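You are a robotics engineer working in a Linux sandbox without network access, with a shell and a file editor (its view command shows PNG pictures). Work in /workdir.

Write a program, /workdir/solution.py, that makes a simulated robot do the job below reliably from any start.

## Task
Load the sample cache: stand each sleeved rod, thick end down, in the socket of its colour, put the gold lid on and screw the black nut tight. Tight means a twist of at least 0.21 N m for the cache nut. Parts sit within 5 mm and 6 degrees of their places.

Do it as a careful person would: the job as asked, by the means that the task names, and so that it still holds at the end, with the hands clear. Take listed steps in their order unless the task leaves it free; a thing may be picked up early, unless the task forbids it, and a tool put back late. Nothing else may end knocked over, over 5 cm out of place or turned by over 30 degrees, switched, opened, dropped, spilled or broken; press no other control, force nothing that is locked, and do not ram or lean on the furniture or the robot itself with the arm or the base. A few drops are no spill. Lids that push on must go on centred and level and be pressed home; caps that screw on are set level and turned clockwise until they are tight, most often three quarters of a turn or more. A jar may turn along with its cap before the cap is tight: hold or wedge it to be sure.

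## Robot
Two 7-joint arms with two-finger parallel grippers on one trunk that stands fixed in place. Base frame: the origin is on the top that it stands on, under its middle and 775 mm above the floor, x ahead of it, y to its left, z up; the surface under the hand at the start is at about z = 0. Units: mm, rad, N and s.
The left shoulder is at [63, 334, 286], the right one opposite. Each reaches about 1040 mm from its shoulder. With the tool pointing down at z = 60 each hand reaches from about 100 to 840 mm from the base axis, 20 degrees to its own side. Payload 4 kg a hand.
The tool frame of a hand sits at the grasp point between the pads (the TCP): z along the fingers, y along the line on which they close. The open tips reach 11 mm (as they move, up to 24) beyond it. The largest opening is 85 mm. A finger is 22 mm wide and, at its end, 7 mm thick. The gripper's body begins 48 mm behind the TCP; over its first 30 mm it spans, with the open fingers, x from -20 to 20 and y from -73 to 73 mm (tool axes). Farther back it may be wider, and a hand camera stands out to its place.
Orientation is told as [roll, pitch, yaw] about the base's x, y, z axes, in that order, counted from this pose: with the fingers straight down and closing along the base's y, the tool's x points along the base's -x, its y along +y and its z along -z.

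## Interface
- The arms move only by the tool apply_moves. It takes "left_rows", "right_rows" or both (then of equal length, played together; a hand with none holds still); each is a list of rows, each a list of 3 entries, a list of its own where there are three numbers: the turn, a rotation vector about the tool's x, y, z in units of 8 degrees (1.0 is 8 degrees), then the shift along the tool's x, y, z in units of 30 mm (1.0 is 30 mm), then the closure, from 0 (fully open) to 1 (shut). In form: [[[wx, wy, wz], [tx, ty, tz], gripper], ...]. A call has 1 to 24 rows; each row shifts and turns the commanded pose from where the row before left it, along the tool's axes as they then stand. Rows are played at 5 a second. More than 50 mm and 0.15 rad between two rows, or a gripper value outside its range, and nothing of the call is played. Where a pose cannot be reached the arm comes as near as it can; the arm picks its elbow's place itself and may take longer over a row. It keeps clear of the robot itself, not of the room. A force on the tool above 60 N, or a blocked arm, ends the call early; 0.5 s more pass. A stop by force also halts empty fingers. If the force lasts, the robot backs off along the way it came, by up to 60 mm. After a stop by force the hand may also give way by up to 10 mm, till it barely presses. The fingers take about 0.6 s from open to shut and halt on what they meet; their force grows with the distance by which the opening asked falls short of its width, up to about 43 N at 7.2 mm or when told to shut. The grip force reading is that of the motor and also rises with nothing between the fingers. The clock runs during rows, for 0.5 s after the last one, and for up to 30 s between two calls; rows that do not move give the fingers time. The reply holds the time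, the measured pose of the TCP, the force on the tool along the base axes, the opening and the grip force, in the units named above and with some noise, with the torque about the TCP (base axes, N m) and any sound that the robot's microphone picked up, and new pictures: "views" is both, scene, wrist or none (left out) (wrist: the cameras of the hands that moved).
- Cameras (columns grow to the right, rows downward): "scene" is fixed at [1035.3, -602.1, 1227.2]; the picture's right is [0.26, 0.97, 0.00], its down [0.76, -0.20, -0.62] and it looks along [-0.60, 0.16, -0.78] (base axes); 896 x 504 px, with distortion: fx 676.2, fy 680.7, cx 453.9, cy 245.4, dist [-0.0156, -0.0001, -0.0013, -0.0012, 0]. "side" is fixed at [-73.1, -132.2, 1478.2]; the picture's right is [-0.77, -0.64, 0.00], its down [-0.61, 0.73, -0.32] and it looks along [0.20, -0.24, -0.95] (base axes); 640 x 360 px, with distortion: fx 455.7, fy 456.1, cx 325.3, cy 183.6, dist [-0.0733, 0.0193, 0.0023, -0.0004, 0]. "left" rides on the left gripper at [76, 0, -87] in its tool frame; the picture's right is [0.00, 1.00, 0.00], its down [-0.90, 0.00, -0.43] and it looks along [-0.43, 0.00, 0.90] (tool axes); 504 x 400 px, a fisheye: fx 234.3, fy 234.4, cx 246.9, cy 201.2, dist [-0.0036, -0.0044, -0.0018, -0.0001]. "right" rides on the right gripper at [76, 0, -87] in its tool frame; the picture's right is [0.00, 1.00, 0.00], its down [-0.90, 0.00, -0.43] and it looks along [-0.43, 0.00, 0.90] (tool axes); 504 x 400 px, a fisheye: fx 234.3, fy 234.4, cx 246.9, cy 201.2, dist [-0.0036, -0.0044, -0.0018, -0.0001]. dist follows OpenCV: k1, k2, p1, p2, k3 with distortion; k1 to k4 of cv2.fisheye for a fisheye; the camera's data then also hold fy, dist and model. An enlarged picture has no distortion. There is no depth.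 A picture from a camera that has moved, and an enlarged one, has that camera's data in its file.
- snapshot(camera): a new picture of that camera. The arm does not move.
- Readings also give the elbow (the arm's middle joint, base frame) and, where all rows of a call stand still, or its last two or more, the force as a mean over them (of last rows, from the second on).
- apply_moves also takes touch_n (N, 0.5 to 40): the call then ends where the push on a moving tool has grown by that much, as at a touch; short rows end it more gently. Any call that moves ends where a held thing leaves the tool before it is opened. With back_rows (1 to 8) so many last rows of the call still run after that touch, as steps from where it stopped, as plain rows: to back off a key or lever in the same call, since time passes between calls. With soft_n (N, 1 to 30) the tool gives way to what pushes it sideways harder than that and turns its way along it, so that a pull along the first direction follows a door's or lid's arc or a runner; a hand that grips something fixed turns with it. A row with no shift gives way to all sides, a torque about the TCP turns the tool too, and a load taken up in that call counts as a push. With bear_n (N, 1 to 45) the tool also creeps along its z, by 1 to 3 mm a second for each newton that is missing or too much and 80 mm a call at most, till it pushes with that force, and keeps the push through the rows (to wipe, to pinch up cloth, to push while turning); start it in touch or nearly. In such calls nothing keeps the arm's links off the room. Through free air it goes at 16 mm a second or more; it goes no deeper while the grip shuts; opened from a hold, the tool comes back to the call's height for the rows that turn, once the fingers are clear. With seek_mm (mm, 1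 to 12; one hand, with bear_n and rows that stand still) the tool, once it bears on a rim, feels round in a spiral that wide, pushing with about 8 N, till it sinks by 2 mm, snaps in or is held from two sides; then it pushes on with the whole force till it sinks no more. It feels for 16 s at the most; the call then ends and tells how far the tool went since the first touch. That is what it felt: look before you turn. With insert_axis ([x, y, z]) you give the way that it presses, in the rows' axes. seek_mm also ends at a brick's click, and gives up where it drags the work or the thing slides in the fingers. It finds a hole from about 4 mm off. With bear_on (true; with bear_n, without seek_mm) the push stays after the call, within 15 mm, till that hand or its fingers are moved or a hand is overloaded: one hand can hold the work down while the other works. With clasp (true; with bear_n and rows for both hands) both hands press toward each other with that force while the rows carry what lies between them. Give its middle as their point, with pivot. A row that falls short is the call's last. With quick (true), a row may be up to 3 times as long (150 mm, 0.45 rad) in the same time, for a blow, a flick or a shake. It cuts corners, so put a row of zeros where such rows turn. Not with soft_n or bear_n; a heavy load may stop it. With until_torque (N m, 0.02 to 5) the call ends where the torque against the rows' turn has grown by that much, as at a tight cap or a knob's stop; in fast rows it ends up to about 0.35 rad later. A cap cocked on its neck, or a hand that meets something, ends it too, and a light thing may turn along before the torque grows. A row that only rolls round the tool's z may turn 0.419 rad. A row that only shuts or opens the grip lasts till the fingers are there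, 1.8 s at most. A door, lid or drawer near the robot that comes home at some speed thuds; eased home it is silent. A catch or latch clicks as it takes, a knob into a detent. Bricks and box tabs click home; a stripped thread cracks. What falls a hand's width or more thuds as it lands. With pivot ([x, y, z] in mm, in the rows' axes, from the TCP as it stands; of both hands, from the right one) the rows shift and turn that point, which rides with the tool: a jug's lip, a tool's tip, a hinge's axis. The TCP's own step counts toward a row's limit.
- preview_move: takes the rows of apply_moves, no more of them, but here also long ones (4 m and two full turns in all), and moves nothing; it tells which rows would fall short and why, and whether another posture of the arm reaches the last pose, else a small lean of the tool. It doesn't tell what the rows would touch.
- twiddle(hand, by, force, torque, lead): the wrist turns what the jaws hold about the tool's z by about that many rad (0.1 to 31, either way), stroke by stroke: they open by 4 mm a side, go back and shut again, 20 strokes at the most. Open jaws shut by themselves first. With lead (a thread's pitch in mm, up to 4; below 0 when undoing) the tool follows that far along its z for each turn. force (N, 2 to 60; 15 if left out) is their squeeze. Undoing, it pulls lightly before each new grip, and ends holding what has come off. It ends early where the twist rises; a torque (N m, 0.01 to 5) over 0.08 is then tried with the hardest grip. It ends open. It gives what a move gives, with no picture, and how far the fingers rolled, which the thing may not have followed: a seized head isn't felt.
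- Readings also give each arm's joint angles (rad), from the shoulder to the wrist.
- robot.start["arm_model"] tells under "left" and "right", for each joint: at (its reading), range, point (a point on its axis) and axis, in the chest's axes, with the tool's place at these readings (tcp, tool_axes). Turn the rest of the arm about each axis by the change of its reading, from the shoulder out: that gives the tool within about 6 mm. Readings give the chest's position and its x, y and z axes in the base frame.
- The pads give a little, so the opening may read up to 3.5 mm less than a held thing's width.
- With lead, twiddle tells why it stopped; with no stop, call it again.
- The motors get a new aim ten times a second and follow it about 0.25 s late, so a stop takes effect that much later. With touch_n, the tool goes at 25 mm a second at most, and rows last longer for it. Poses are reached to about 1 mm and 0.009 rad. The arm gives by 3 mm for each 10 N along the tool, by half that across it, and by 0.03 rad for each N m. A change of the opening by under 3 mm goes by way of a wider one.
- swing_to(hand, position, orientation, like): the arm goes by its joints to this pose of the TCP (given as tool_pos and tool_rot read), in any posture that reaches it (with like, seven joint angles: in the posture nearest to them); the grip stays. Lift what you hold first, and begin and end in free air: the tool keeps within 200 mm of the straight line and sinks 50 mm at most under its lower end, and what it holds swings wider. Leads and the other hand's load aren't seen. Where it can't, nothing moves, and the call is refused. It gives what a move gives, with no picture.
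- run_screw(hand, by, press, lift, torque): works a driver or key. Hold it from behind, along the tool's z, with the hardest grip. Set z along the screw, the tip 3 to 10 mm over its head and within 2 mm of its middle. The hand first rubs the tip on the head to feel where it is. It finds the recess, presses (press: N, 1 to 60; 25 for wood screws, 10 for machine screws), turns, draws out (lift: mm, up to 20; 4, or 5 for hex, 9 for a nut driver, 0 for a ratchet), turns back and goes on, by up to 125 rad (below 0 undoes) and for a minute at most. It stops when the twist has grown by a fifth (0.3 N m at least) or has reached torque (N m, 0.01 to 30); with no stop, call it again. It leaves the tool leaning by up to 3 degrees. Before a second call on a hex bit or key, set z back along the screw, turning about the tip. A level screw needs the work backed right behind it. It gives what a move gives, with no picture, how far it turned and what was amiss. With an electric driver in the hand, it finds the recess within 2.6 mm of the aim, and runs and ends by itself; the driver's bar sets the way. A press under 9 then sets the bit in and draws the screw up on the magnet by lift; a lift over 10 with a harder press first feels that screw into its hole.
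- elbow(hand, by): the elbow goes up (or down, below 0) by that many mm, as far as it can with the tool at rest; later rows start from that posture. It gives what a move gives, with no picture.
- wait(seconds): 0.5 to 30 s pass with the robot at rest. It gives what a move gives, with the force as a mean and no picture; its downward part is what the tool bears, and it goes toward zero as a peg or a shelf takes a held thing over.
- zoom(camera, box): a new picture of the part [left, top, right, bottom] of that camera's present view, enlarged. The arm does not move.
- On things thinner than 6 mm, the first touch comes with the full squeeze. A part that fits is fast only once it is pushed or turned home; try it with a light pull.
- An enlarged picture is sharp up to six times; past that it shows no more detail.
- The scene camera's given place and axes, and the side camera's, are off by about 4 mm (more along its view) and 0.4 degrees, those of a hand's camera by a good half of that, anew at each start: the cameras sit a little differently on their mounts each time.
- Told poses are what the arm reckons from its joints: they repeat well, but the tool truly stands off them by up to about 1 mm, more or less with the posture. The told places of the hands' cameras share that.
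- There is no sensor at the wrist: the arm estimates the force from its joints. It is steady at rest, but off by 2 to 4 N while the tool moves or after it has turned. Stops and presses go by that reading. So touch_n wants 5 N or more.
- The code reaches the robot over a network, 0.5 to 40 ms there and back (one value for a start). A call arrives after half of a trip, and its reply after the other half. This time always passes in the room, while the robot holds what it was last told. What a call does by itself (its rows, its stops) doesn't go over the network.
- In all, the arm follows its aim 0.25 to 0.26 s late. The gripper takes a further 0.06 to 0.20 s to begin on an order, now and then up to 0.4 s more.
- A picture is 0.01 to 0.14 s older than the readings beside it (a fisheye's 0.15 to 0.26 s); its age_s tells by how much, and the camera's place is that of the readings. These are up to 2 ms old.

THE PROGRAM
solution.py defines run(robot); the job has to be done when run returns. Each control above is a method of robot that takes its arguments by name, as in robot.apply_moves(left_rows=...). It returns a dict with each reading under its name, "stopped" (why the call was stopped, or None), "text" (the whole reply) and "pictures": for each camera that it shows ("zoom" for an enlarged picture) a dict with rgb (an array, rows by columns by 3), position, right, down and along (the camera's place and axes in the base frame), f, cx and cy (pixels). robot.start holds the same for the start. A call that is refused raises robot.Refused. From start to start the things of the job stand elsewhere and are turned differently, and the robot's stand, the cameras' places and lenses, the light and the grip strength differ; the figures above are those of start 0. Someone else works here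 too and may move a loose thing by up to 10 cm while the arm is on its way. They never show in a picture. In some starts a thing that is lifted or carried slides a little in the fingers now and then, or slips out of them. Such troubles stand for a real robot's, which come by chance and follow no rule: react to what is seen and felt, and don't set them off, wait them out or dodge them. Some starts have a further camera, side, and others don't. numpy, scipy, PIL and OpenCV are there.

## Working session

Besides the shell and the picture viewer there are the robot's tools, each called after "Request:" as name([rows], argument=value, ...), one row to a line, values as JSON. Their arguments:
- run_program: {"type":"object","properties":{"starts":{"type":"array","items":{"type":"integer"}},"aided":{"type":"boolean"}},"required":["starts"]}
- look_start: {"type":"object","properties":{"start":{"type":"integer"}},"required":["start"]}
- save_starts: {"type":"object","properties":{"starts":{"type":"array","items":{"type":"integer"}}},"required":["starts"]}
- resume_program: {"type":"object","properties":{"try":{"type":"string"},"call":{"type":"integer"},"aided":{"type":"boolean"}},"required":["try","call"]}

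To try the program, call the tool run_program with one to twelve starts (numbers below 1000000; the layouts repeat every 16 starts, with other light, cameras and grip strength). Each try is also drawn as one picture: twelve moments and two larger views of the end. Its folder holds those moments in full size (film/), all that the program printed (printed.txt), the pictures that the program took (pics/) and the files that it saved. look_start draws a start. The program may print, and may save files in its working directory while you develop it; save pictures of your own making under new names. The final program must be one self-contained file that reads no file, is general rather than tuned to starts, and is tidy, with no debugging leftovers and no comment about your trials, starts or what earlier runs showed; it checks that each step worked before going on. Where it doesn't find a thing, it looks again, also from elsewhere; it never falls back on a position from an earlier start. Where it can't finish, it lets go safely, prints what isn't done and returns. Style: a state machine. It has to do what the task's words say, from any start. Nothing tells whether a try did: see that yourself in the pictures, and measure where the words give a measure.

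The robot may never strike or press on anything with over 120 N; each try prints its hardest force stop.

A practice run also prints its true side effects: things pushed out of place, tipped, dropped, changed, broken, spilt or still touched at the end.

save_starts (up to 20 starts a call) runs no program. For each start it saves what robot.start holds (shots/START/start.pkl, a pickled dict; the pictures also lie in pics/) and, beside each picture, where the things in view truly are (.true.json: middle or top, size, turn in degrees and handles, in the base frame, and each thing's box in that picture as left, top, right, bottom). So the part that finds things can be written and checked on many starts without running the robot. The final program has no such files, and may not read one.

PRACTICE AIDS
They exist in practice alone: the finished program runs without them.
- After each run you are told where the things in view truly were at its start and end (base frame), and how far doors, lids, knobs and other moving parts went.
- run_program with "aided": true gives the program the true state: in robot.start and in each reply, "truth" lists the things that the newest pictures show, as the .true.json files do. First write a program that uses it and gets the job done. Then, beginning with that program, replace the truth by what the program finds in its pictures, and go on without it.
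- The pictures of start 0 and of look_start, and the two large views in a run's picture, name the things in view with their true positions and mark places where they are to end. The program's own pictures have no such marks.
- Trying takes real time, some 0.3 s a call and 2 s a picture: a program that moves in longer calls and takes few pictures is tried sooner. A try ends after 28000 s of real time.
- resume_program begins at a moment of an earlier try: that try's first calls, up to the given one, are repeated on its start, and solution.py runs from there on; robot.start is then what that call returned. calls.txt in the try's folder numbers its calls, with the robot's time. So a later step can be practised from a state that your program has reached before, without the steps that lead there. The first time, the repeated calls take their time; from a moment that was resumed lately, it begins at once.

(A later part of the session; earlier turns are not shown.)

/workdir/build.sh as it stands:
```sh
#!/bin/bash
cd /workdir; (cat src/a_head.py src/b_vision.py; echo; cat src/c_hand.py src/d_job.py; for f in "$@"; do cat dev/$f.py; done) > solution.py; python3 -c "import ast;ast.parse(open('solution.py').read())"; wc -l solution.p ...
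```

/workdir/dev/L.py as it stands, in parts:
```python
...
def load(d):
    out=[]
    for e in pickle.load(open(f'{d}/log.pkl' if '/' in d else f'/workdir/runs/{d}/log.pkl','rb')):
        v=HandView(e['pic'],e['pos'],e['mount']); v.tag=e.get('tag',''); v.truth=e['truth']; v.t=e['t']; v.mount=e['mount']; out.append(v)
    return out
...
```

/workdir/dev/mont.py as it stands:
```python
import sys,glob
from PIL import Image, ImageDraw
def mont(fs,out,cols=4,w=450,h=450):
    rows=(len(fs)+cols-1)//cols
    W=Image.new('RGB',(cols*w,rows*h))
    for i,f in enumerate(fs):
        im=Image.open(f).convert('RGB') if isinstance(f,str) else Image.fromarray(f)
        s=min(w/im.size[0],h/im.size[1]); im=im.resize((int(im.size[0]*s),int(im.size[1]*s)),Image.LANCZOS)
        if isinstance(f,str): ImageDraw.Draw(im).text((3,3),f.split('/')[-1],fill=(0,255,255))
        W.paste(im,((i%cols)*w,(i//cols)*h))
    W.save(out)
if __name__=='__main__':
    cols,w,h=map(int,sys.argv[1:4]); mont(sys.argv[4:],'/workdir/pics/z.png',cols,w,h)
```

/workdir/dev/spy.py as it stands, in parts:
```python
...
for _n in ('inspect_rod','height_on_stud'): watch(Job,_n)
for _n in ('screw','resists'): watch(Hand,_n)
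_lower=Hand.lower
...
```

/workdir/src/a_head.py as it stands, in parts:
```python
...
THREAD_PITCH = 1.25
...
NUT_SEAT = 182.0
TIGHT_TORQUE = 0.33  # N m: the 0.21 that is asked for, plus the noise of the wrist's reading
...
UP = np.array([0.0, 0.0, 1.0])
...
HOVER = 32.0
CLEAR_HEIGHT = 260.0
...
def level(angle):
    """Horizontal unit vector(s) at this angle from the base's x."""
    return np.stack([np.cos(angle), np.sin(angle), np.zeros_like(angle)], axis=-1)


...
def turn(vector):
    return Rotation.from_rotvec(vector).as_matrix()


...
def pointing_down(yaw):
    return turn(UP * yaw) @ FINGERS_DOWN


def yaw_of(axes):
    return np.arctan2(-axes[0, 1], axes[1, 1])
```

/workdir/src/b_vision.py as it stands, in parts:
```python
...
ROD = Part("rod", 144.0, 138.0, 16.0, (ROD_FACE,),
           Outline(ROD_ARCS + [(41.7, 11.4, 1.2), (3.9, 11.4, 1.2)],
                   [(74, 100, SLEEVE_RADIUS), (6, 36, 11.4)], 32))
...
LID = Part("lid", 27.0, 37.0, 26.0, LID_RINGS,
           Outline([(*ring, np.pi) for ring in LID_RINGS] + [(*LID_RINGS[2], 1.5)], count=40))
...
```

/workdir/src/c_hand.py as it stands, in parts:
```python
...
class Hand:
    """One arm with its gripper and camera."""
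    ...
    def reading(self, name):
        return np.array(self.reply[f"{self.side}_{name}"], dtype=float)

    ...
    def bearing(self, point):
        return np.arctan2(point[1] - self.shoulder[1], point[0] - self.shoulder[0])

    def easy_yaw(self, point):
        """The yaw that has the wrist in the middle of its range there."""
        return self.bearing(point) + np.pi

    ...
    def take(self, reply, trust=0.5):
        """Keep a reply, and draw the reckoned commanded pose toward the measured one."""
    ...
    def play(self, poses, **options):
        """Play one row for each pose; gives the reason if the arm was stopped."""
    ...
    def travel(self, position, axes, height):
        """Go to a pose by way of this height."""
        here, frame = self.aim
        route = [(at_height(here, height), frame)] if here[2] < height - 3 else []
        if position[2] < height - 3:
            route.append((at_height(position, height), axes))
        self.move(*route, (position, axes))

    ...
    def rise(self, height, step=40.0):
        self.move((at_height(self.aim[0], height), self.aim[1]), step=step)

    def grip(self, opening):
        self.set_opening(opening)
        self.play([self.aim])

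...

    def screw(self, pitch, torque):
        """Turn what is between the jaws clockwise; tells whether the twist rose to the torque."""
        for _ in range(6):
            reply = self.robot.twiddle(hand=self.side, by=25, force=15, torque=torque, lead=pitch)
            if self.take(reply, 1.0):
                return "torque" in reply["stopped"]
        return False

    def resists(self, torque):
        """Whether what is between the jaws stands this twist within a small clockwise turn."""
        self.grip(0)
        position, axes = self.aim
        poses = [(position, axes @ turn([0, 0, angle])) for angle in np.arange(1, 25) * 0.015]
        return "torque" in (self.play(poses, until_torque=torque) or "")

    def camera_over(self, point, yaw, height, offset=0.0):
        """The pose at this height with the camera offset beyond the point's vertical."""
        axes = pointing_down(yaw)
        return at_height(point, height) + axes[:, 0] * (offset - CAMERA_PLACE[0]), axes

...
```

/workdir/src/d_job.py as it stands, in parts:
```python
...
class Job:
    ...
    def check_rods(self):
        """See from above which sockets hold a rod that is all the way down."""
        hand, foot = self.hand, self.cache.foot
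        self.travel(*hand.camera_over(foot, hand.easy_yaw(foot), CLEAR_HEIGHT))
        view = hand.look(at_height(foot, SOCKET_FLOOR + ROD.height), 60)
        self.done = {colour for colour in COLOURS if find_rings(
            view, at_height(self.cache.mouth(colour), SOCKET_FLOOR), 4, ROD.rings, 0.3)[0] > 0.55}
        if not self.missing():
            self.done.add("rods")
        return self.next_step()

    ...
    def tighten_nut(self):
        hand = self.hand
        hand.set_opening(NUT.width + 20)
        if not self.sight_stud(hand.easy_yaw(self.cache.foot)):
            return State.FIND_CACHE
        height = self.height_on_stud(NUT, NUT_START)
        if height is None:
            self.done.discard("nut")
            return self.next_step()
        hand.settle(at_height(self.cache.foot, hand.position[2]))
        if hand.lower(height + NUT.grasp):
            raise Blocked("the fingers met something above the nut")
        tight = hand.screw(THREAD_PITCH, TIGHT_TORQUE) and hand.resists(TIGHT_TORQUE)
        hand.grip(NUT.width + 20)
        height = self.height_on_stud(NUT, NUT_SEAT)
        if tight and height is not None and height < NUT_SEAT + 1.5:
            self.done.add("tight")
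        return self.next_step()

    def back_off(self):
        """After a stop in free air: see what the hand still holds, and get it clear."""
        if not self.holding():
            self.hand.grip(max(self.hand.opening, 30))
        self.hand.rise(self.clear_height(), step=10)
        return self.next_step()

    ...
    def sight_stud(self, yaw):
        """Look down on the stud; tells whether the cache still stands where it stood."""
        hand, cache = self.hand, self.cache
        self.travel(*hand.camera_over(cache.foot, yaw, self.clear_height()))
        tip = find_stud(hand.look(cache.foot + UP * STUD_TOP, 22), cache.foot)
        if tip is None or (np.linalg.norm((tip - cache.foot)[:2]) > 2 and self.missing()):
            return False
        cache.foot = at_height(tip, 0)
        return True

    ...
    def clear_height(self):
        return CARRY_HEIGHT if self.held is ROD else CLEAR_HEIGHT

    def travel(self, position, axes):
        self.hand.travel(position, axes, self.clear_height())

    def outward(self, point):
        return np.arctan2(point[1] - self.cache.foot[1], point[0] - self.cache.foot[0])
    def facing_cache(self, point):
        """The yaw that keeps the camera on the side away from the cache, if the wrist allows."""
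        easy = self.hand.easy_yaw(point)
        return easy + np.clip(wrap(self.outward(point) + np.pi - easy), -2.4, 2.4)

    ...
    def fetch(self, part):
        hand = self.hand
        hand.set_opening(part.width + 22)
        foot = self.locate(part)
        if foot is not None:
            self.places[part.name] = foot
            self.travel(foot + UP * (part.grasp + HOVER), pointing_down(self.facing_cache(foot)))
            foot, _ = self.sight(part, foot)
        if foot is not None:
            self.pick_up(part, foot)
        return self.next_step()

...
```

```bash
cd /workdir; cut -c1-330 runs/010_start7/notes.txt; wc -l src/*
```

```text
[0 0s] PARK_OTHER_ARM 
[1 3s] FIND_CACHE 
[3 7s]     find_cache (0.80, Cache(foot=array([  85.35, -645.58,    0.  ]), yaw=np.float64(0.5235987755982988), colours=[]))
[3 7s] MEASURE_CACHE 
[5 11s]     find_cache (0.93, Cache(foot=array([  84.35, -645.58,    0.  ]), yaw=np.float64(0.5235987755982988), colours=[]))
[6 11s]     find_rings (0.98, [  83.95 -645.98    0.  ])
[6 11s]     find_stud [  83.9  -645.89  195.  ]
[8 13s]     find_cache (0.85, Cache(foot=array([  84.85, -645.08,    0.  ]), yaw=np.float64(0.5235987755982988), colours=[]))
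[9 13s]     find_rings (0.83, [  85.65 -645.28    0.  ])
[9 13s]     find_stud [  85.8  -645.32  195.  ]
[12 20s]     find_cache (0.87, Cache(foot=array([  85.85, -644.58,    0.  ]), yaw=np.float64(0.5235987755982988), colours=[]))
[13 20s]     find_rings (0.77, [  84.25 -644.98    0.  ])
[13 20s]     find_stud [  84.44 -644.7   195.  ]
[15 22s]     find_cache (0.94, Cache(foot=array([  86.35, -644.08,    0.  ]), yaw=np.float64(0.5235987755982988), colours=[]))
[16 22s]     find_rings (0.99, [  85.95 -644.28    0.  ])
[16 22s]     find_stud [  85.94 -644.24  195.  ]
[16 22s]     calibrate ([-1.14  0.95  2.18  0.    0.    0.  ], Cache(foot=array([  85.19, -644.89,    0.  ]), yaw=np.float64(0.5210836103120301), colours=[]), 0.11)
[16 22s]     socket_colours (green, red, white, blue, yellow, black)
[16 22s] FIND_RODS 
[18 26s]     find_rack (0.30, [ 107.85 -780.08    8.  ])
[20 28s]     find_rack (0.31, [ 451.54 -355.03    8.  ])
[22 31s]     find_rack (0.65, [ 439.19 -294.95    8.  ])
[24 32s]     find_rack (0.68, [ 439.19 -295.95    8.  ])
[26 35s]     fit_upright (0.88, [ 486.94 -377.54    8.  ])
[26 35s]     inspect_rod ([ 486.94 -377.54    8.  ], [2.76 2.27 4.69 6.83 0.   2.87])
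[28 37s]     fit_upright (0.91, [ 474.72 -318.89    8.  ])
[28 37s]     inspect_rod ([ 474.72 -318.89    8.  ], [2.84 2.41 4.82 6.91 3.89 0.  ])
[30 38s]     fit_upright (0.91, [ 462.62 -260.18    8.  ])
[30 38s]     inspect_rod ([ 462.62 -260.18    8.  ], [1.31 0.06 2.48 5.09 4.48 6.76])
[32 40s]     fit_upright (0.94, [ 450.47 -201.46    8.  ])
[32 40s]     inspect_rod ([ 450.47 -201.46    8.  ], [3.85 2.49 0.07 2.55 4.26 3.77])
[34 42s]     fit_upright (0.15, [ 384.7  -213.12    8.  ])
[34 42s]     inspect_rod None
[36 44s]     fit_upright (0.92, [ 403.83 -272.47    8.  ])
[36 44s]     inspect_rod ([ 403.83 -272.47    8.  ], [0.13 1.24 3.66 4.2  5.06 4.88])
[38 45s]     fit_upright (0.11, [ 408.15 -337.67    8.  ])
[38 45s]     inspect_rod None
[40 47s]     fit_upright (0.92, [ 428.08 -389.69    8.  ])
[40 47s]     inspect_rod ([ 428.08 -389.69    8.  ], [3.93 5.18 2.76 0.14 4.36 2.7 ])
[40 47s] PICK_ROD 
[42 49s]     fit_upright (0.92, [ 428.09 -389.7     8.  ])
[42 49s]     inspect_rod ([ 428.09 -389.7     8.  ], [3.95 5.15 2.74 0.12 4.54 2.61])
[44 52s]     lower False [ 428.2 -390.2  146.3]
[45 53s] SEAT_ROD blue
[48 60s]     find_rings (0.98, [  85.19 -644.69    0.  ])
[48 60s]     find_stud [  85.17 -644.63  195.  ]
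[49 60s]     fit_hold (0.79, [-0.2  -0.07 -2.73  0.   -0.  ])
[51 66s]     lower True [  50.1 -664.3  159. ] foot [  50.09 -664.47   17.73]
[52 66s]     fit_hold (0.64, [-0.37 -0.07 -2.54  0.   -0.  ])
[55 70s]     fit_upright (0.86, [  50.6  -664.29   18.  ])
[55 70s] PICK_ROD 
[58 76s]     fit_upright (0.93, [ 486.68 -377.86    8.  ])
[58 76s]     inspect_rod ([ 486.68 -377.86    8.  ], [2.9  2.14 4.56 6.97 0.   2.92])
[62 82s]     lower False [ 486.7 -378.   146.7]
[63 83s] SEAT_ROD white
[65 88s]     find_rings (0.98, [  84.77 -645.03    0.  ])
[65 88s]     find_stud [  84.74 -644.95  195.  ]
[66 88s]     fit_hold (0.72, [ 0.06  0.03 -3.58  0.    0.  ])
[69 94s]     lower True [  50.1 -625.2  158.1] foot [  50.16 -625.23   17.68]
[70 94s]     fit_hold (0.35, [ 0.07 -1.63 16.44 -0.   -0.01])
[73 98s]     fit_upright (0.69, [  49.91 -624.85   18.  ])
[73 98s] PICK_ROD 
[75 103s]     fit_upright (0.93, [ 403.65 -272.43    8.  ])
[75 103s]     inspect_rod ([ 403.65 -272.43    8.  ], [0.13 1.24 3.65 4.2  5.23 4.65])
[77 106s]     lower False [ 404.  -272.   145.3]
[78 107s] SEAT_ROD red
[80 112s]     find_rings (0.98, [  84.54 -644.55    0.  ])
[80 112s]     find_stud [  84.57 -644.5   195.  ]
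[81 112s]     fit_hold (0.79, [-0.11 -0.06 -6.3  -0.   -0.  ])
[86 121s]     lower True [  84.9 -605.3  155.2] foot [  84.9  -605.19   17.5 ]
[87 121s]     fit_hold (0.38, [-0.11 -0.08 -6.38  0.    0.01])
[90 125s]     fit_upright (0.66, [  85.   -605.26   18.  ])
[90 125s] PICK_ROD 
[92 130s]     fit_upright (0.90, [ 474.69 -318.98    8.  ])
[92 130s]     inspect_rod ([ 474.69 -318.98    8.  ], [2.67 2.75 5.16 6.74 3.94 0.  ])
[94 133s]     lower False [ 475.3 -319.4  146.3]
[95 134s] SEAT_ROD black
[97 140s]     find_rings (0.98, [  84.97 -644.9     0.  ])
[97 140s]     find_stud [  85.   -644.97  195.  ]
[98 140s]     fit_hold (0.84, [-0.62 -0.04 -2.52 -0.    0.  ])
[103 149s]     lower True [ 119.7 -666.1  159.3] foot [ 119.46 -665.3    17.83]
[104 149s]     fit_hold (0.79, [-0.62 -0.05 -2.55 -0.01  0.  ])
[107 152s]     fit_upright (0.89, [ 119.48 -665.39   18.  ])
[107 152s] PICK_ROD 
[109 157s]     fit_upright (0.92, [ 462.39 -260.14    8.  ])
[109 157s]     inspect_rod ([ 462.39 -260.14    8.  ], [1.31 0.05 2.47 5.09 4.63 6.6 ])
[111 160s]     lower False [ 462.9 -260.3  146.1]
[112 162s] SEAT_ROD yellow
[114 167s]     find_rings (0.98, [  85.   -644.77    0.  ])
[114 167s]     find_stud [  85.   -644.68  195.  ]
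[115 167s]     fit_hold (0.84, [-0.68 -0.05 -2.66 -0.    0.  ])
[117 173s]     lower True [  85.2 -685.5  158.9] foot [  84.36 -684.44   17.56]
[118 173s]     fit_hold (0.77, [-0.35 -0.05 -3.03  0.   -0.  ])
[121 175s]     fit_upright (0.91, [  84.67 -684.9    18.  ])
[121 175s] PICK_ROD 
[123 181s]     fit_upright (0.93, [ 450.42 -201.51    8.  ])
[123 181s]     inspect_rod ([ 450.42 -201.51    8.  ], [3.85 2.49 0.07 2.54 4.15 3.86])
[126 185s]     lower False [ 450.9 -201.9  145.7]
[127 186s] SEAT_ROD green
[130 194s]     find_rings (0.98, [  85.2  -644.48    0.  ])
[130 194s]     find_stud [  85.17 -644.55  195.  ]
[131 194s]     fit_hold (0.80, [-0.81 -0.02 -5.89  0.    0.  ])
[134 200s]     lower True [ 119.  -624.8  157.9] foot [ 120.02 -624.69   19.79]
[135 200s]     fit_hold (0.43, [  5.34  -0.65 -10.35  -0.07   0.  ])
[138 204s]     fit_upright (0.68, [ 119.67 -624.39   18.  ])
[138 204s] CHECK_RODS 
[140 208s]     find_rings (0.99, [  84.97 -605.45   18.  ])
[140 208s]     find_rings (0.99, [  84.47 -684.85   18.  ])
[140 208s]     find_rings (1.00, [ 119.56 -624.64   18.  ])
[140 208s]     find_rings (0.99, [  50.18 -664.46   18.  ])
[140 208s]     find_rings (0.99, [  49.98 -624.76   18.  ])
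[140 208s]     find_rings (1.00, [ 119.46 -665.54   18.  ])
[140 208s] PICK_LID 
[144 212s]     find_rings (0.88, [  24.75 -807.18    0.  ])
[146 214s]     fit_upright (0.86, [  25.11 -807.19    0.  ])
[148 218s]     lower False [  25.3 -806.5   37.1]
[149 219s] SEAT_LID 
[151 223s]     find_rings (0.98, [  84.77 -645.15    0.  ])
[151 223s]     find_stud [  84.78 -645.1   195.  ]
[152 223s]     fit_hold (0.75, [ 0.74 -0.28 12.4  -0.   -0.01])
[154 228s]     lower True [  84.6 -644.   194.7] foot [  84.66 -644.74  155.3 ]
[155 228s]     fit_hold (0.70, [ 0.31 -0.18 12.58 -0.   -0.  ])
[159 232s]     fit_upright (0.65, [  84.91 -645.09  156.24])
[159 232s]     height_on_stud 156.24
[159 232s] PICK_NUT 
[163 237s]     find_rings (0.98, [ 150.75 -790.58    0.  ])
[165 239s]     fit_upright (0.92, [ 150.79 -790.95    0.  ])
[167 242s]     lower False [ 150.6 -791.    25.6]
[168 244s] START_NUT 
[170 247s]     find_rings (0.99, [  84.58 -644.9     0.  ])
[170 247s]     find_stud [  84.5  -644.99  195.  ]
[171 247s]     fit_hold (0.82, [ 0.26 -0.11  8.15 -0.   -0.01])
[176 254s]     lower True [  84.9 -644.9  214.7] foot [  84.89 -644.79  189.55]
[177 254s]     fit_hold (0.85, [-0.01 -0.02  8.37 -0.    0.01])
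[181 259s]     fit_upright (0.83, [  84.82 -644.97  189.4 ])
[181 259s]     height_on_stud 189.40
[181 259s] TIGHTEN_NUT 
[183 261s]     find_rings (0.98, [  84.7  -644.99    0.  ])
[183 261s]     find_stud [  84.62 -644.99  195.  ]
[185 262s]     fit_upright (0.82, [  84.91 -644.97  189.91])
[185 262s]     height_on_stud 189.91
[186 264s]     lower False [  85.  -645.3  216. ]
[187 330s]    > twiddle  [84.9, -644.7, 213.5] [-0.02, -1.23, 0.29] 46.1 fingers rolled: 16.755 / strokes: 6
[188 389s]    > twiddle  [85.1, -645.1, 212.1] [-0.12, -1.4, 0.22] 46.7 fingers rolled: 12.566 / strokes: 5
[189 442s]    > twiddle  [84.5, -644.9, 211.2] [-0.16, -1.06, 0.25] 47.3 fingers rolled: 8.762 / strokes: 5 / stopped: the twist at the wrist rose to the torque asked for
[189 442s]     screw True
[191 446s]    > apply_moves  [84.5, -644.8, 211.2] [0.06, -0.18, -0.23] 30.7 stopped in row 3 (right hand): the torque grew by the amount asked; the commanded pose is now the measured one
[191 446s]     resists True
[194 452s]     fit_upright (0.83, [  84.97 -644.96  181.94])
[194 452s]     height_on_stud 181.94
[194 452s] WITHDRAW 
[195 454s] END ['black', 'blue', 'green', 'lid', 'nut', 'red', 'rods', 'tight', 'white', 'yellow']
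   76 src/a_head.py
  400 src/b_vision.py
  156 src/c_hand.py
  407 src/d_job.py
 1039 total
```

View /workdir/runs/010_start7/film.png

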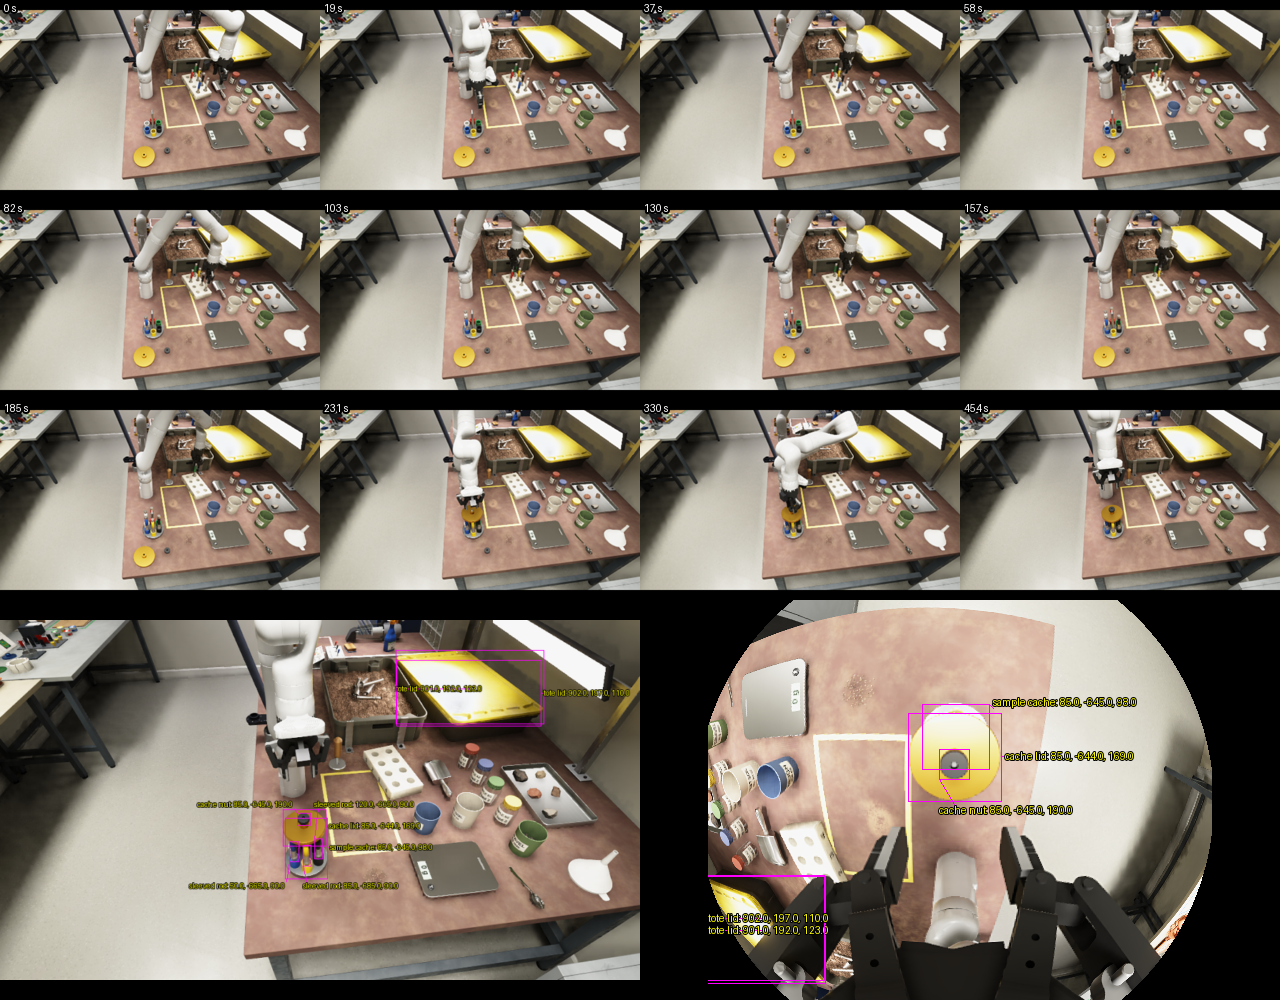

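```bash
cd /workdir && for s in 7 12 5; do tail -11 runs/010_start$s/trace.txt | head -8 | cut -c1-290; echo; done; grep -n -B1 -A12 PICK_LID runs/010_start12/notes.txt | cut -c1-150 | head -30; tail -22 runs/007_start3/printed.txt | cut -c1-220
```

```text
182 apply_moves {'right_rows': 6} 260.6 [78.2, -569.9, 260.5] [0.0, 0.005, 1.653] F [-1.0, -1.7, 0.2] T [0.24, -0.23, 0.01] w 51.6 0.0 q [-0.74, -0.162, 0.658, 2.136, 0.11, 1.131, -0.143] 
184 apply_moves {'right_rows': 5} 262.2 [84.6, -644.9, 247.2] [-0.002, -0.003, 1.653] F [-0.5, 0.2, -1.0] T [-0.01, -0.2, -0.15] w 51.6 0.1 q [-0.789, 0.101, 0.785, 1.986, -0.084, 1.087, 0.122] 
186 apply_moves {'right_rows': 8, 'touch_n': 7.0} 264.4 [85.0, -645.3, 216.0] [-0.002, -0.003, 1.653] F [-1.5, -1.5, 0.4] T [0.15, -0.09, 0.26] w 51.6 0.1 q [-0.817, 0.157, 0.782, 2.053, -0.134, 0.986, 0.178] 
187 twiddle {'hand': 'right', 'by': 25, 'force': 15, 'torque': 0.33, 'lead': 1.25} 329.8 [84.9, -644.7, 213.5] [0.002, -0.009, -2.534] F [-4.0, 0.5, -2.5] T [-0.02, -1.23, 0.29] w 46.1 0.0 q [-0.431, 0.901, 1.948, 2.073, -0.82, 1.515, -3.058] fingers rolled: 16.755 / strokes: 6
188 twiddle {'hand': 'right', 'by': 25, 'force': 15, 'torque': 0.33, 'lead': 1.25} 389.4 [85.1, -645.1, 212.1] [-0.002, 0.003, -2.543] F [-4.2, 1.1, -2.5] T [-0.12, -1.4, 0.22] w 46.7 0.1 q [-0.445, 0.901, 1.936, 2.07, -0.822, 1.522, -3.06] fingers rolled: 12.566 / strokes: 5
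189 twiddle {'hand': 'right', 'by': 25, 'force': 15, 'torque': 0.33, 'lead': 1.25} 442.5 [84.5, -644.9, 211.2] [0.009, 0.002, -0.883] F [-3.8, 0.3, -1.3] T [-0.16, -1.06, 0.25] w 47.3 0.1 q [-0.368, 0.447, 1.543, 2.07, -0.503, 1.121, -1.878] fingers rolled: 8.762 / strokes: 5 / stopped: th
190 apply_moves {'right_rows': 1} 444.2 [84.5, -644.9, 211.3] [0.009, 0.002, -0.883] F [-4.2, 0.0, -1.9] T [0.06, -1.29, 0.11] w 30.7 38.8 q [-0.368, 0.447, 1.543, 2.07, -0.503, 1.121, -1.878] 
191 apply_moves {'right_rows': 24, 'until_torque': 0.33} 445.5 [84.5, -644.8, 211.2] [0.007, 0.002, -0.909] F [-1.2, -1.2, -0.3] T [0.06, -0.18, -0.23] w 30.7 38.3 q [-0.365, 0.452, 1.553, 2.072, -0.508, 1.122, -1.897] stopped in row 3 (right hand): the torque grew by the amount asked; the

186 apply_moves {'right_rows': 6} 259.0 [79.9, -571.0, 260.1] [-0.002, 0.0, 1.656] F [0.4, 0.4, -0.7] T [-0.05, -0.01, 0.02] w 51.1 0.1 q [-0.578, -0.18, 0.792, 2.135, 0.14, 1.138, -0.183] 
188 apply_moves {'right_rows': 5} 260.5 [85.4, -646.4, 247.4] [-0.002, 0.0, 1.656] F [0.2, 0.6, -0.4] T [-0.07, 0.14, -0.04] w 51.1 0.1 q [-0.635, 0.115, 0.962, 1.99, -0.108, 1.089, 0.159] 
190 apply_moves {'right_rows': 8, 'touch_n': 7.0} 262.7 [85.7, -645.9, 216.1] [0.0, -0.002, 1.649] F [0.5, 0.0, 0.9] T [0.0, 0.07, 0.08] w 51.1 0.0 q [-0.677, 0.178, 0.951, 2.054, -0.175, 0.991, 0.223] 
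191 twiddle {'hand': 'right', 'by': 25, 'force': 15, 'torque': 0.33, 'lead': 1.25} 327.6 [85.0, -645.2, 211.9] [0.007, 0.004, -2.55] F [0.8, -0.7, 2.6] T [0.16, 0.3, -0.01] w 47.2 0.0 q [-0.447, 0.899, 1.937, 2.075, -0.826, 1.52, -3.061] fingers rolled: 16.755 / strokes: 6
192 twiddle {'hand': 'right', 'by': 25, 'force': 15, 'torque': 0.33, 'lead': 1.25} 387.4 [84.8, -645.3, 209.9] [0.009, -0.004, -2.548] F [0.4, 0.1, 1.6] T [0.03, 0.18, -0.03] w 46.8 0.0 q [-0.443, 0.904, 1.943, 2.082, -0.833, 1.513, -3.056] fingers rolled: 12.566 / strokes: 5
193 twiddle {'hand': 'right', 'by': 25, 'force': 15, 'torque': 0.33, 'lead': 1.25} 440.1 [85.4, -645.2, 207.9] [-0.016, -0.014, -0.748] F [-0.2, 0.5, 0.7] T [-0.04, 0.03, -0.01] w 46.8 0.0 q [-0.335, 0.424, 1.546, 2.098, -0.494, 1.066, -1.765] fingers rolled: 8.308 / strokes: 5 / stopped: 
194 apply_moves {'right_rows': 1} 441.2 [85.4, -645.2, 207.9] [-0.016, -0.014, -0.748] F [-0.1, 1.2, 1.5] T [-0.25, 0.14, -0.03] w 31.0 28.3 q [-0.337, 0.424, 1.546, 2.098, -0.494, 1.066, -1.765] 
195 apply_moves {'right_rows': 24, 'until_torque': 0.33} 442.1 [85.4, -645.2, 207.9] [-0.014, -0.012, -0.752] F [-0.2, -0.6, 0.4] T [-0.01, 0.03, -0.05] w 31.0 27.7 q [-0.339, 0.426, 1.546, 2.096, -0.496, 1.07, -1.766] stopped in row 3 (right hand): the torque grew by the amount asked; the

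185 apply_moves {'right_rows': 6} 261.7 [76.7, -470.7, 259.3] [0.002, -0.002, 1.682] F [-1.2, -0.2, -1.1] T [0.01, -0.18, 0.22] w 51.1 0.1 q [0.234, -0.803, 0.649, 2.313, 0.449, 1.525, -1.23] 
187 apply_moves {'right_rows': 5} 263.3 [85.3, -545.3, 247.7] [0.001, -0.002, 1.691] F [-0.1, 0.2, 0.4] T [0.02, 0.03, 0.16] w 51.1 0.0 q [0.391, -0.799, 0.96, 2.22, 0.632, 1.48, -1.126] 
189 apply_moves {'right_rows': 8, 'touch_n': 7.0} 265.5 [86.0, -544.9, 216.2] [0.001, -0.002, 1.693] F [-0.8, -0.1, -0.1] T [-0.12, -0.06, 0.02] w 51.1 0.0 q [0.419, -0.808, 1.044, 2.299, 0.688, 1.384, -1.152] 
190 twiddle {'hand': 'right', 'by': 25, 'force': 15, 'torque': 0.33, 'lead': 1.25} 327.7 [85.1, -545.1, 213.5] [-0.005, -0.007, -0.756] F [5.5, -2.1, -5.3] T [0.89, 0.84, 0.07] w 47.7 0.1 q [-0.881, -0.134, 0.517, 2.302, 0.082, 0.949, -2.55] fingers rolled: 15.01 / strokes: 6
191 twiddle {'hand': 'right', 'by': 25, 'force': 15, 'torque': 0.33, 'lead': 1.25} 387.8 [85.7, -545.7, 211.8] [-0.006, -0.003, -0.943] F [5.5, -1.8, -5.5] T [1.03, 0.85, 0.08] w 47.4 0.0 q [-1.009, -0.115, 0.405, 2.299, 0.059, 0.944, -2.707] fingers rolled: 12.741 / strokes: 5
192 twiddle {'hand': 'right', 'by': 25, 'force': 15, 'torque': 0.33, 'lead': 1.25} 452.8 [85.1, -545.0, 210.3] [-0.001, 0.01, 2.133] F [-1.7, -0.4, -1.0] T [-0.1, -0.28, 0.0] w 47.4 0.0 q [-0.621, -0.162, 0.747, 2.316, 0.131, 0.941, 0.278] fingers rolled: 10.105 / strokes: 6 / stopped: the
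193 apply_moves {'right_rows': 1} 453.8 [85.1, -545.1, 210.4] [-0.001, 0.01, 2.133] F [-2.0, -0.3, -0.3] T [-0.08, -0.27, -0.1] w 30.7 37.8 q [-0.621, -0.162, 0.747, 2.316, 0.131, 0.941, 0.278] 
194 apply_moves {'right_rows': 24, 'until_torque': 0.33} 454.7 [85.2, -545.1, 210.4] [0.0, 0.011, 2.123] F [0.8, 0.1, -0.3] T [-0.08, 0.13, 0.01] w 30.7 37.0 q [-0.625, -0.162, 0.745, 2.316, 0.131, 0.941, 0.267] stopped in row 3 (right hand): the torque grew by the amount asked; the comman

112-[146 209s]     find_rings (1.00, [ 120.36 -666.29   18.  ])
113:[146 209s] PICK_LID 
114-[150 213s]     find_rings (0.89, [   2.05 -798.38    0.  ])
115-[152 215s]     fit_upright (0.87, [   2.1  -798.21    0.  ])
116-[155 220s]     lower False [   1.6 -798.    35.9]
117-[156 221s] SEAT_LID 
118-[158 224s]     find_rings (0.99, [  85.23 -645.96    0.  ])
119-[158 224s]     find_stud [  85.19 -645.95  195.  ]
120-[159 224s]     fit_hold (0.76, [-0.04 -0.44  9.41 -0.   -0.01])
121-[161 230s]     lower True [  84.9 -646.4  191.7] foot [  84.97 -646.42  155.29]
122-[162 230s]     fit_hold (0.66, [-0.04 -0.4   9.34 -0.   -0.01])
123-[166 235s]     fit_upright (0.73, [  85.   -645.96  155.5 ])
124-[166 235s]     height_on_stud 155.50
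125-[166 235s] PICK_NUT 
8 162.3 -0.06 -0.083 0.028 [-157, 177, -90] 
8 154.4 -0.05 -0.064 0.008 [-157, 169, -90] 
8 146.8 0.01 -0.092 0.03 [-157, 161, -90] 
8 138.8 0.22 0.152 0.032 [-157, 154, -90] 
4 134.9 0.37 0.049 0.07 [-158, 150, -90] 
4 131.2 0.25 0.076 0.086 [-158, 146, -90] 
4 127.1 0.44 0.097 0.089 [-158, 142, -90] 
4 123.3 0.35 0.087 0.128 [-158, 139, -90] 
4 119.3 0.4 0.145 0.088 [-158, 136, -90] 
4 115.4 0.58 0.023 0.093 [-158, 132, -90] 
4 111.3 0.47 0.232 0.148 [-160, 129, -92] 
4 107.6 0.59 0.224 0.05 [-161, 126, -93] 
4 103.0 0.32 0.092 0.135 [-163, 124, -95] 
4 99.3 0.33 0.205 0.079 [-163, 123, -95] 
4 95.1 0.54 -0.019 0.12 [-163, 123, -95] 
4 91.3 0.24 -0.098 0.172 [-163, 123, -95] 
4 87.1 0.34 0.139 0.11 [-165, 121, -97] 
4 83.1 0.17 0.065 0.076 [-165, 121, -97] 
grip 0.5 t 675.6 [85.4, -645.8, 211.3] [0.002, 0.01, 1.44] F [0.3, -0.2, 0.1] T [-0.01, -0.01, -0.03] w 42.4 0.1 q [0.506, -0.532, 1.588, 2.079, 0.606, 1.126, -0.902] None
free 0.006 0.019
 ->[  85.4 -645.8  271.3] t 697.0 [85.3, -645.2, 271.2] [0.002, 0.012, 1.44] F [-0.4, -0.8, -1.6] T [-0.05, 0.01, -0.06] w 42.4 0.1 q [0.386, -0.489, 1.421, 1.95, 0.511, 1.299, -0.831] None
                                                                                                                                                                                                                            
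```

```bash
cd /workdir && cat > dev/elb.py <<'E'
import re,sys,numpy as np
for d in sys.argv[1:]:
    Q=np.array([eval(m) for m in re.findall(r' q (\[[^\]]*\])',open(d+'/trace.txt').read())])
    r=420*np.sin(Q[:,1]); E=np.c_[60+r*np.cos(Q[:,0]),-330+r*np.sin(Q[:,0]),286+420*np.cos(Q[:,1])]
    print(d,'elbow min',E.min(0).round(),'max',E.max(0).round(),'q3',Q[::12,2].round(1),'q7',Q[:-8,6].min(),Q[:-8,6].max())
E
python3 dev/elb.py runs/010* runs/009_start{0,8}; python3 - <<'E'
import pickle,numpy as np
s=pickle.load(open('/workdir/shots/0/start.pkl','rb')); p=s['pictures']['scene']
def ray(u,v): return np.array(p['along'])+np.array(p['right'])*(u-p['cx'])/p['f']+np.array(p['down'])*(v-p['cy'])/p['f']
r=ray(581,186); o=np.array(p['position']); print(o-r*o[2]/r[2])
E
python3 dev/mont.py 2 800 500 runs/010_start5/film/09*.png runs/010_start5/film/10*.png runs/010_start5/pics/000_scene.png runs/010_start7/film/10*.png
```

```text
runs/010_start12 elbow min [  -5. -626.  546.] max [ 358. -261.  706.] q3 [ 0.3 -0.5 -0.4 -0.4 -0.4 -0.3  0.5 -0.1  0.7  0.8  1. ] q7 -2.375 1.834
runs/010_start5 elbow min [-243. -658.  426.] max [ 257. -155.  706.] q3 [ 0.4 -0.2  0.2  0.7  0.8 -0.   0.5  0.6  1.7  1.7  1. ] q7 -2.402 1.723
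runs/010_start7 elbow min [   0. -620.  547.] max [ 359. -259.  706.] q3 [ 0.6 -0.5  0.1  0.4  0.2  0.4  0.6  0.6  0.7  0.8  1.5] q7 -2.478 1.833
runs/009_start0 elbow min [  41. -629.  581.] max [ 248. -285.  706.] q3 [ 0.4 -0.3  0.4 -0.8 -0.5  0.2  0.2] q7 -2.719 1.951
runs/009_start8 elbow min [-289. -660.  317.] max [ 348. -110.  705.] q3 [0.7 0.4 1.8 2.  0.6 1.1 0.8 1.5 1.7] q7 -2.663 0.408
[-8.49002793  7.56505351  0.        ]
```

View /workdir/pics/z.png

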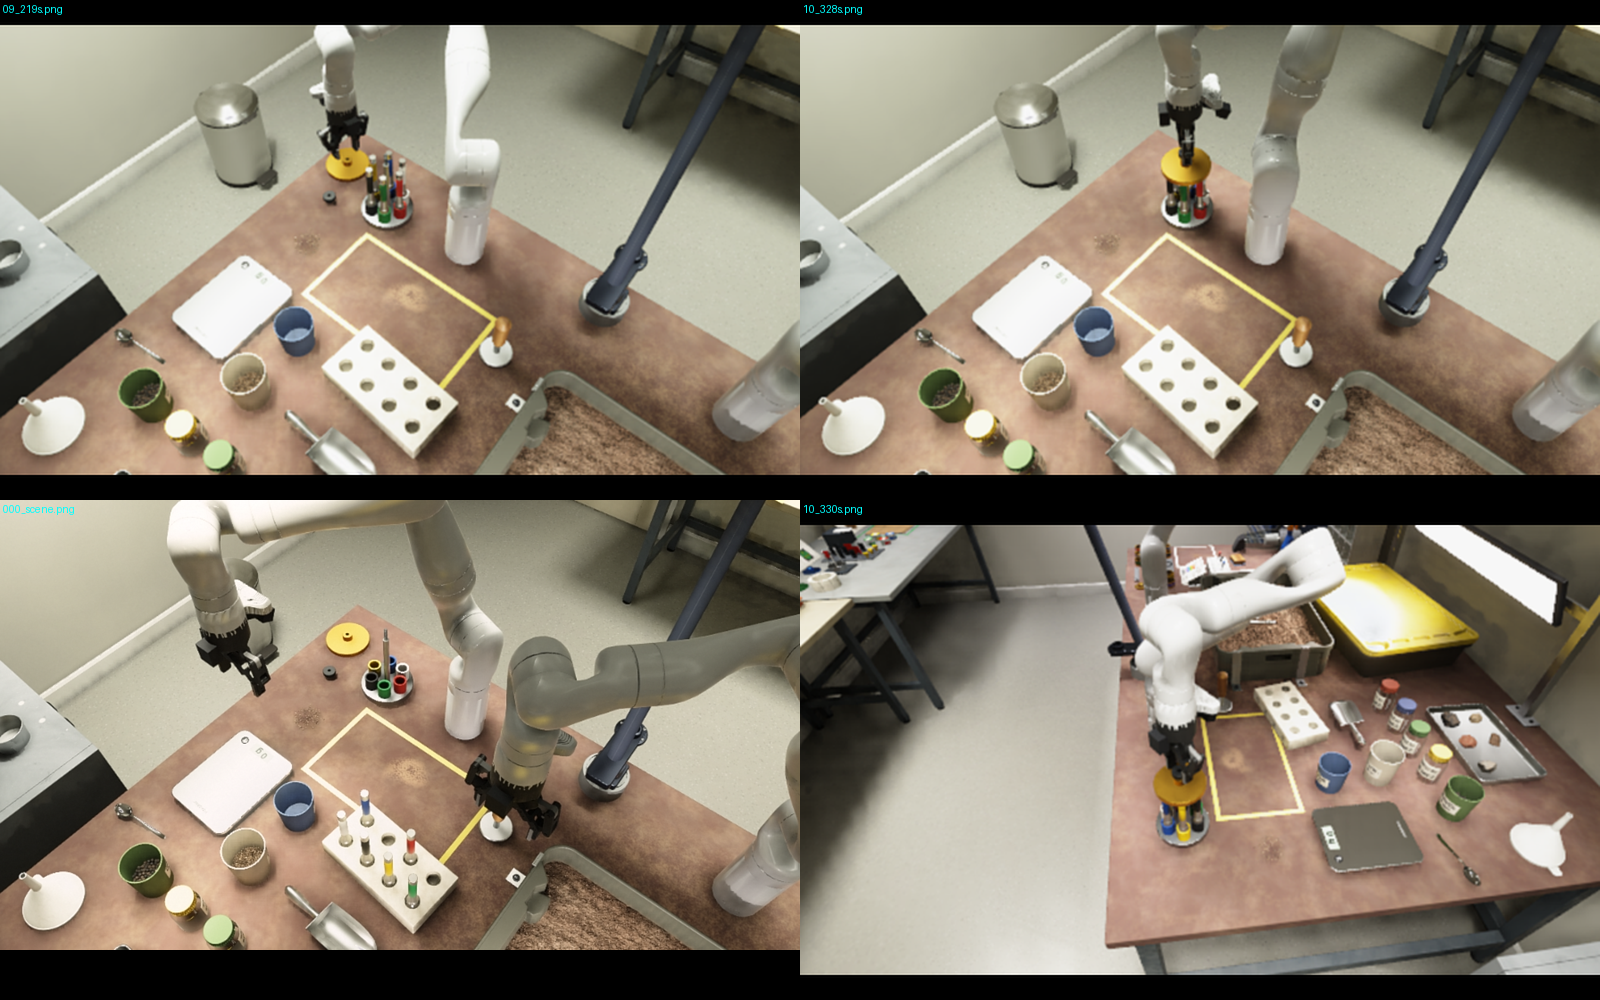

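```bash
cd /workdir && cat > dev/exp1.py <<'E'

def run(robot):
    np.set_printoptions(precision=3,suppress=True,linewidth=200)
    h=Hand(robot,'right') if 'arm_model' in robot.start and robot.start.get('pictures') else None
    if h is None:
        import pickle
        s=dict(robot.start); r=robot.snapshot(camera='right'); s['pictures']=r['pictures']
        s.setdefault('arm_model',{'right':dict(point=[[60.,-330,-128]],axis=[[0,0,1]]*7,tool_axes=[[0,0,-1]]*3)}); robot.start=s; h=Hand(robot,'right')
    def nut():
        r=robot.snapshot(camera='right'); return [(t['yaw']) for t in r['truth'] if 'cache' in t['name']]
    def tz():
        return np.mean([robot.wait(seconds=.5)['right_torque'][2] for _ in range(2)])
    home=h.aim
    for i in range(4):
        y0=yaw_of(h.axes); r=h.resists(.33); print('loose',r,round(yaw_of(h.axes)-y0,3),h.reading('torque'))
    h.grip(50)
    print('screw',h.screw(1.25,.33),nut())
    h.closure=1-h.opening/85
    for rep in range(2):
        y0=yaw_of(h.axes); r=h.resists(.33); print('tight',r,round(yaw_of(h.axes)-y0,3),h.reply['stopped'],nut()); h.grip(50)
    h.grip(0); p,a=h.aim; y0=yaw_of(h.axes); print('zero',tz())
    for k in range(1,13):
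        h.play([(p,a@turn([0,0,.008*k]))]*2); print(round(.008*k,3),round(y0-yaw_of(h.axes),3),h.reading('torque')[2],round(tz(),2),nut() if k%3==0 else '')
    h.grip(50); print('open',tz())
    h.rise(300); print(h.reading('elbow'),h.reading('joint angles'))
    h.take(robot.elbow(hand='right',by=300)); print(h.reply['text'][-300:],h.reading('elbow'),h.reading('joint angles'),h.position)
E
./build.sh exp1
```

```text
1066 solution.py
```

Request:
resume_program(try="010_start12", call=190, aided=true)

```text
start 12: the program ran to its end; ended at 519 s after 70 calls; force stops 0; side effects: none; picture: runs/011_start12/film.png
truly, at the start (base frame, mm): sleeved rod middle [495.0, -329.0, 80.0], turned 146.0 degrees; sleeved rod middle [481.0, -387.0, 80.0], turned -164.0 degrees; sleeved rod middle [510.0, -271.0, 80.0], turned 96.0 degrees; sleeved rod middle [437.0, -315.0, 80.0], turned -54.0 degrees; sleeved rod middle [467.0, -446.0, 80.0], turned -114.0 degrees; sleeved rod middle [408.0, -431.0, 80.0], turned 46.0 degrees; cache lid middle [2.0, -797.0, 14.0], turned -8.0 degrees; cache nut middle [148.0, -792.0, 9.0], turned -44.0 degrees; weighing cup middle [480.0, -560.0, 40.0], turned -90.0 degrees; bench scale middle [510.0, -730.0, 9.0], turned -90.0 degrees; bench scale tare button middle [424.0, -785.0, 19.0], slid to -0.0 (shut 0.0, open 2.0); soil cup middle [620.0, -550.0, 48.0], turned -90.0 degrees; rod rack middle [459.0, -351.0, 21.0], turned -104.0 degrees; jar lid middle [758.0, -565.0, 89.0], turned -78.0 degrees; jar lid middle [750.0, -470.0, 89.0], turned -86.0 degrees; sample jar middle [758.0, -565.0, 47.0], turned -78.0 degrees
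truly, at the end (base frame, mm): sleeved rod middle [84.0, -685.0, 90.0], turned 56.0 degrees; sleeved rod middle [120.0, -665.0, 90.0], turned 174.0 degrees; sleeved rod middle [120.0, -625.0, 90.0], turned -62.0 degrees; sleeved rod middle [85.0, -605.0, 90.0], turned -147.0 degrees; sleeved rod middle [51.0, -624.0, 90.0], turned -128.0 degrees; sleeved rod middle [50.0, -664.0, 90.0], turned -88.0 degrees; cache lid middle [84.0, -645.0, 169.0], turned 26.0 degrees; cache nut middle [85.0, -645.0, 190.0], turned -91.0 degrees; sample cache middle [85.0, -645.0, 98.0], turned -90.0 degrees; tote lid middle [901.0, 192.0, 123.0], turned -84.0 degrees; tote lid middle [902.0, 197.0, 110.0], turned -84.0 degrees
truly, parts that move: bench scale tare button slides from 0 (shut) to 2 (open) mm: -0 at the start, -0 to -0 on the way, -0 at the end
loose False -0.356 [ 0.01 -0.1   0.  ]
loose False -0.363 [-0.11  0.11 -0.02]
loose False -0.361 [-0.07 -0.09 -0.02]
loose False -0.36 [0.19 0.2  0.07]
screw True [26.0, -86.0, -90.0]
tight True -0.009 stopped in row 3 (right hand): the torque grew by the amount asked; the commanded pose is now the measured one [26.0, -87.0, -90.0]
tight True -0.009 stopped in row 3 (right hand): the torque grew by the amount asked; the commanded pose is now the measured one [26.0, -87.0, -90.0]
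zero 0.009999999999999995
0.008 0.001 0.12 0.22 
0.016 0.014 0.26 0.13 
0.024 0.022 0.09 0.17 [26.0, -88.0, -90.0]
0.032 0.031 0.11 0.32 
0.04 0.045 0.5 0.1 
0.048 0.054 0.16 0.11 [26.0, -89.0, -90.0]
0.056 0.059 0.08 0.12 
0.064 0.066 0.26 0.26 
0.072 0.071 0.15 0.28 [26.0, -90.0, -90.0]
0.08 0.083 0.3 0.32 
0.088 0.089 0.43 0.25 
0.096 0.096 0.22 0.28 [26.0, -91.0, -90.0]
open 0.09
[ 229.1 -374.   669.2] [-0.178  0.41   1.794  1.862 -0.398  1.396 -1.915]
th: 50.0
right_grip_force: 0.1
right_joint angles: [-0.192, 0.079, 1.41, 1.862, -0.075, 1.276, -2.356]
right_elbow: [95.9, -348.3, 705.0]
right hand out of reach, approached as far as the arm can: row 1
chest position: [0.2, 0.0, 285.8]
chest axes: [[1.0, 0.0, 0.0], [0.0, 1.0, 0.0], [0.0, 0.0, 1.0]] [  95.9 -348.3  705. ] [-0.192  0.079  1.41   1.862 -0.075  1.276 -2.356] [  85.  -645.5  301. ]
```

```bash
cd /workdir && python3 - <<'E'
p='src/c_hand.py'; s=open(p).read()
a=s.index('    def screw('); b=s.index('    def camera_over(')
s=s[:a]+'''    def screw(self, most, pitch, torque):
        """Turn what is between the jaws clockwise; tells whether the twist rose to the torque."""
        for _ in range(8):
            reply = self.robot.twiddle(hand=self.side, by=min(most, 25.0), force=15,
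                                       torque=torque, lead=pitch)
            most -= reply["fingers rolled"]
            if self.take(reply, 1.0) or most < 0.5:
                break
        return "torque" in (reply["stopped"] or "")

    def wrench(self, most, torque):
        """A short clockwise turn with the hardest grip; tells whether it met the torque."""
        self.grip(0)
        position, axes = self.aim
        poses = [(position, axes @ turn([0, 0, angle])) for angle in np.arange(0, most, 0.015)]
        return "torque" in (self.play(poses[1:], until_torque=torque) or "")

    def lift_elbow(self):
        """Bring the elbow back over the arm if it has wandered sideways."""
        across = level(self.bearing(self.position) + np.pi / 2)
        if abs((self.reading("elbow") - self.shoulder) @ across) > 130:
            self.take(self.robot.elbow(hand=self.side, by=300), 1.0)

'''+s[b:]
open(p,'w').write(s)
p='src/d_job.py'; s=open(p).read()
s=s.replace('''        tight = hand.screw(THREAD_PITCH, TIGHT_TORQUE) and hand.resists(TIGHT_TORQUE)
''','''        most = 2 * np.pi * (max(height - NUT_SEAT, 0) + 1.5) / THREAD_PITCH
        tight = hand.screw(most, THREAD_PITCH, TIGHT_TORQUE) and hand.wrench(0.15, TIGHT_TORQUE)
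        if tight:
            hand.wrench(0.13, 1.5 * TIGHT_TORQUE)
''')
s=s.replace('''        self.travel(*hand.camera_over(cache.foot, yaw, self.clear_height()))
        tip''','''        offset = 0 if self.held is LID else 35
        self.travel(*hand.camera_over(cache.foot, yaw, self.clear_height(), offset))
        tip''')
s=s.replace('hand.camera_over(foot, hand.easy_yaw(foot), CLEAR_HEIGHT))','hand.camera_over(foot, hand.easy_yaw(foot), CLEAR_HEIGHT, 25))')
s=s.replace('''            self.travel(foot + UP * (part.grasp + HOVER), pointing_down(self.facing_cache(foot)))
''','''            lean = max(0.0, 112 - np.linalg.norm(foot - self.cache.foot)) / 130
            axes = pointing_down(self.facing_cache(foot)) @ turn([0, -lean, 0])
            self.travel(foot + UP * (part.grasp + HOVER), axes)
''')
s=s.replace('max(self.hand.opening, 30)','max(self.hand.opening, ROD.width + 10)')
s=s.replace('''    def travel(self, position, axes):
''','''    def travel(self, position, axes):
        if self.hand.position[2] > CLEAR_HEIGHT - 5:
            self.hand.lift_elbow()
''')
open(p,'w').write(s)
E
sed -i "s/('screw','resists')/('screw','wrench')/" dev/spy.py; ./build.sh spy
```

```text
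1111 solution.py
```

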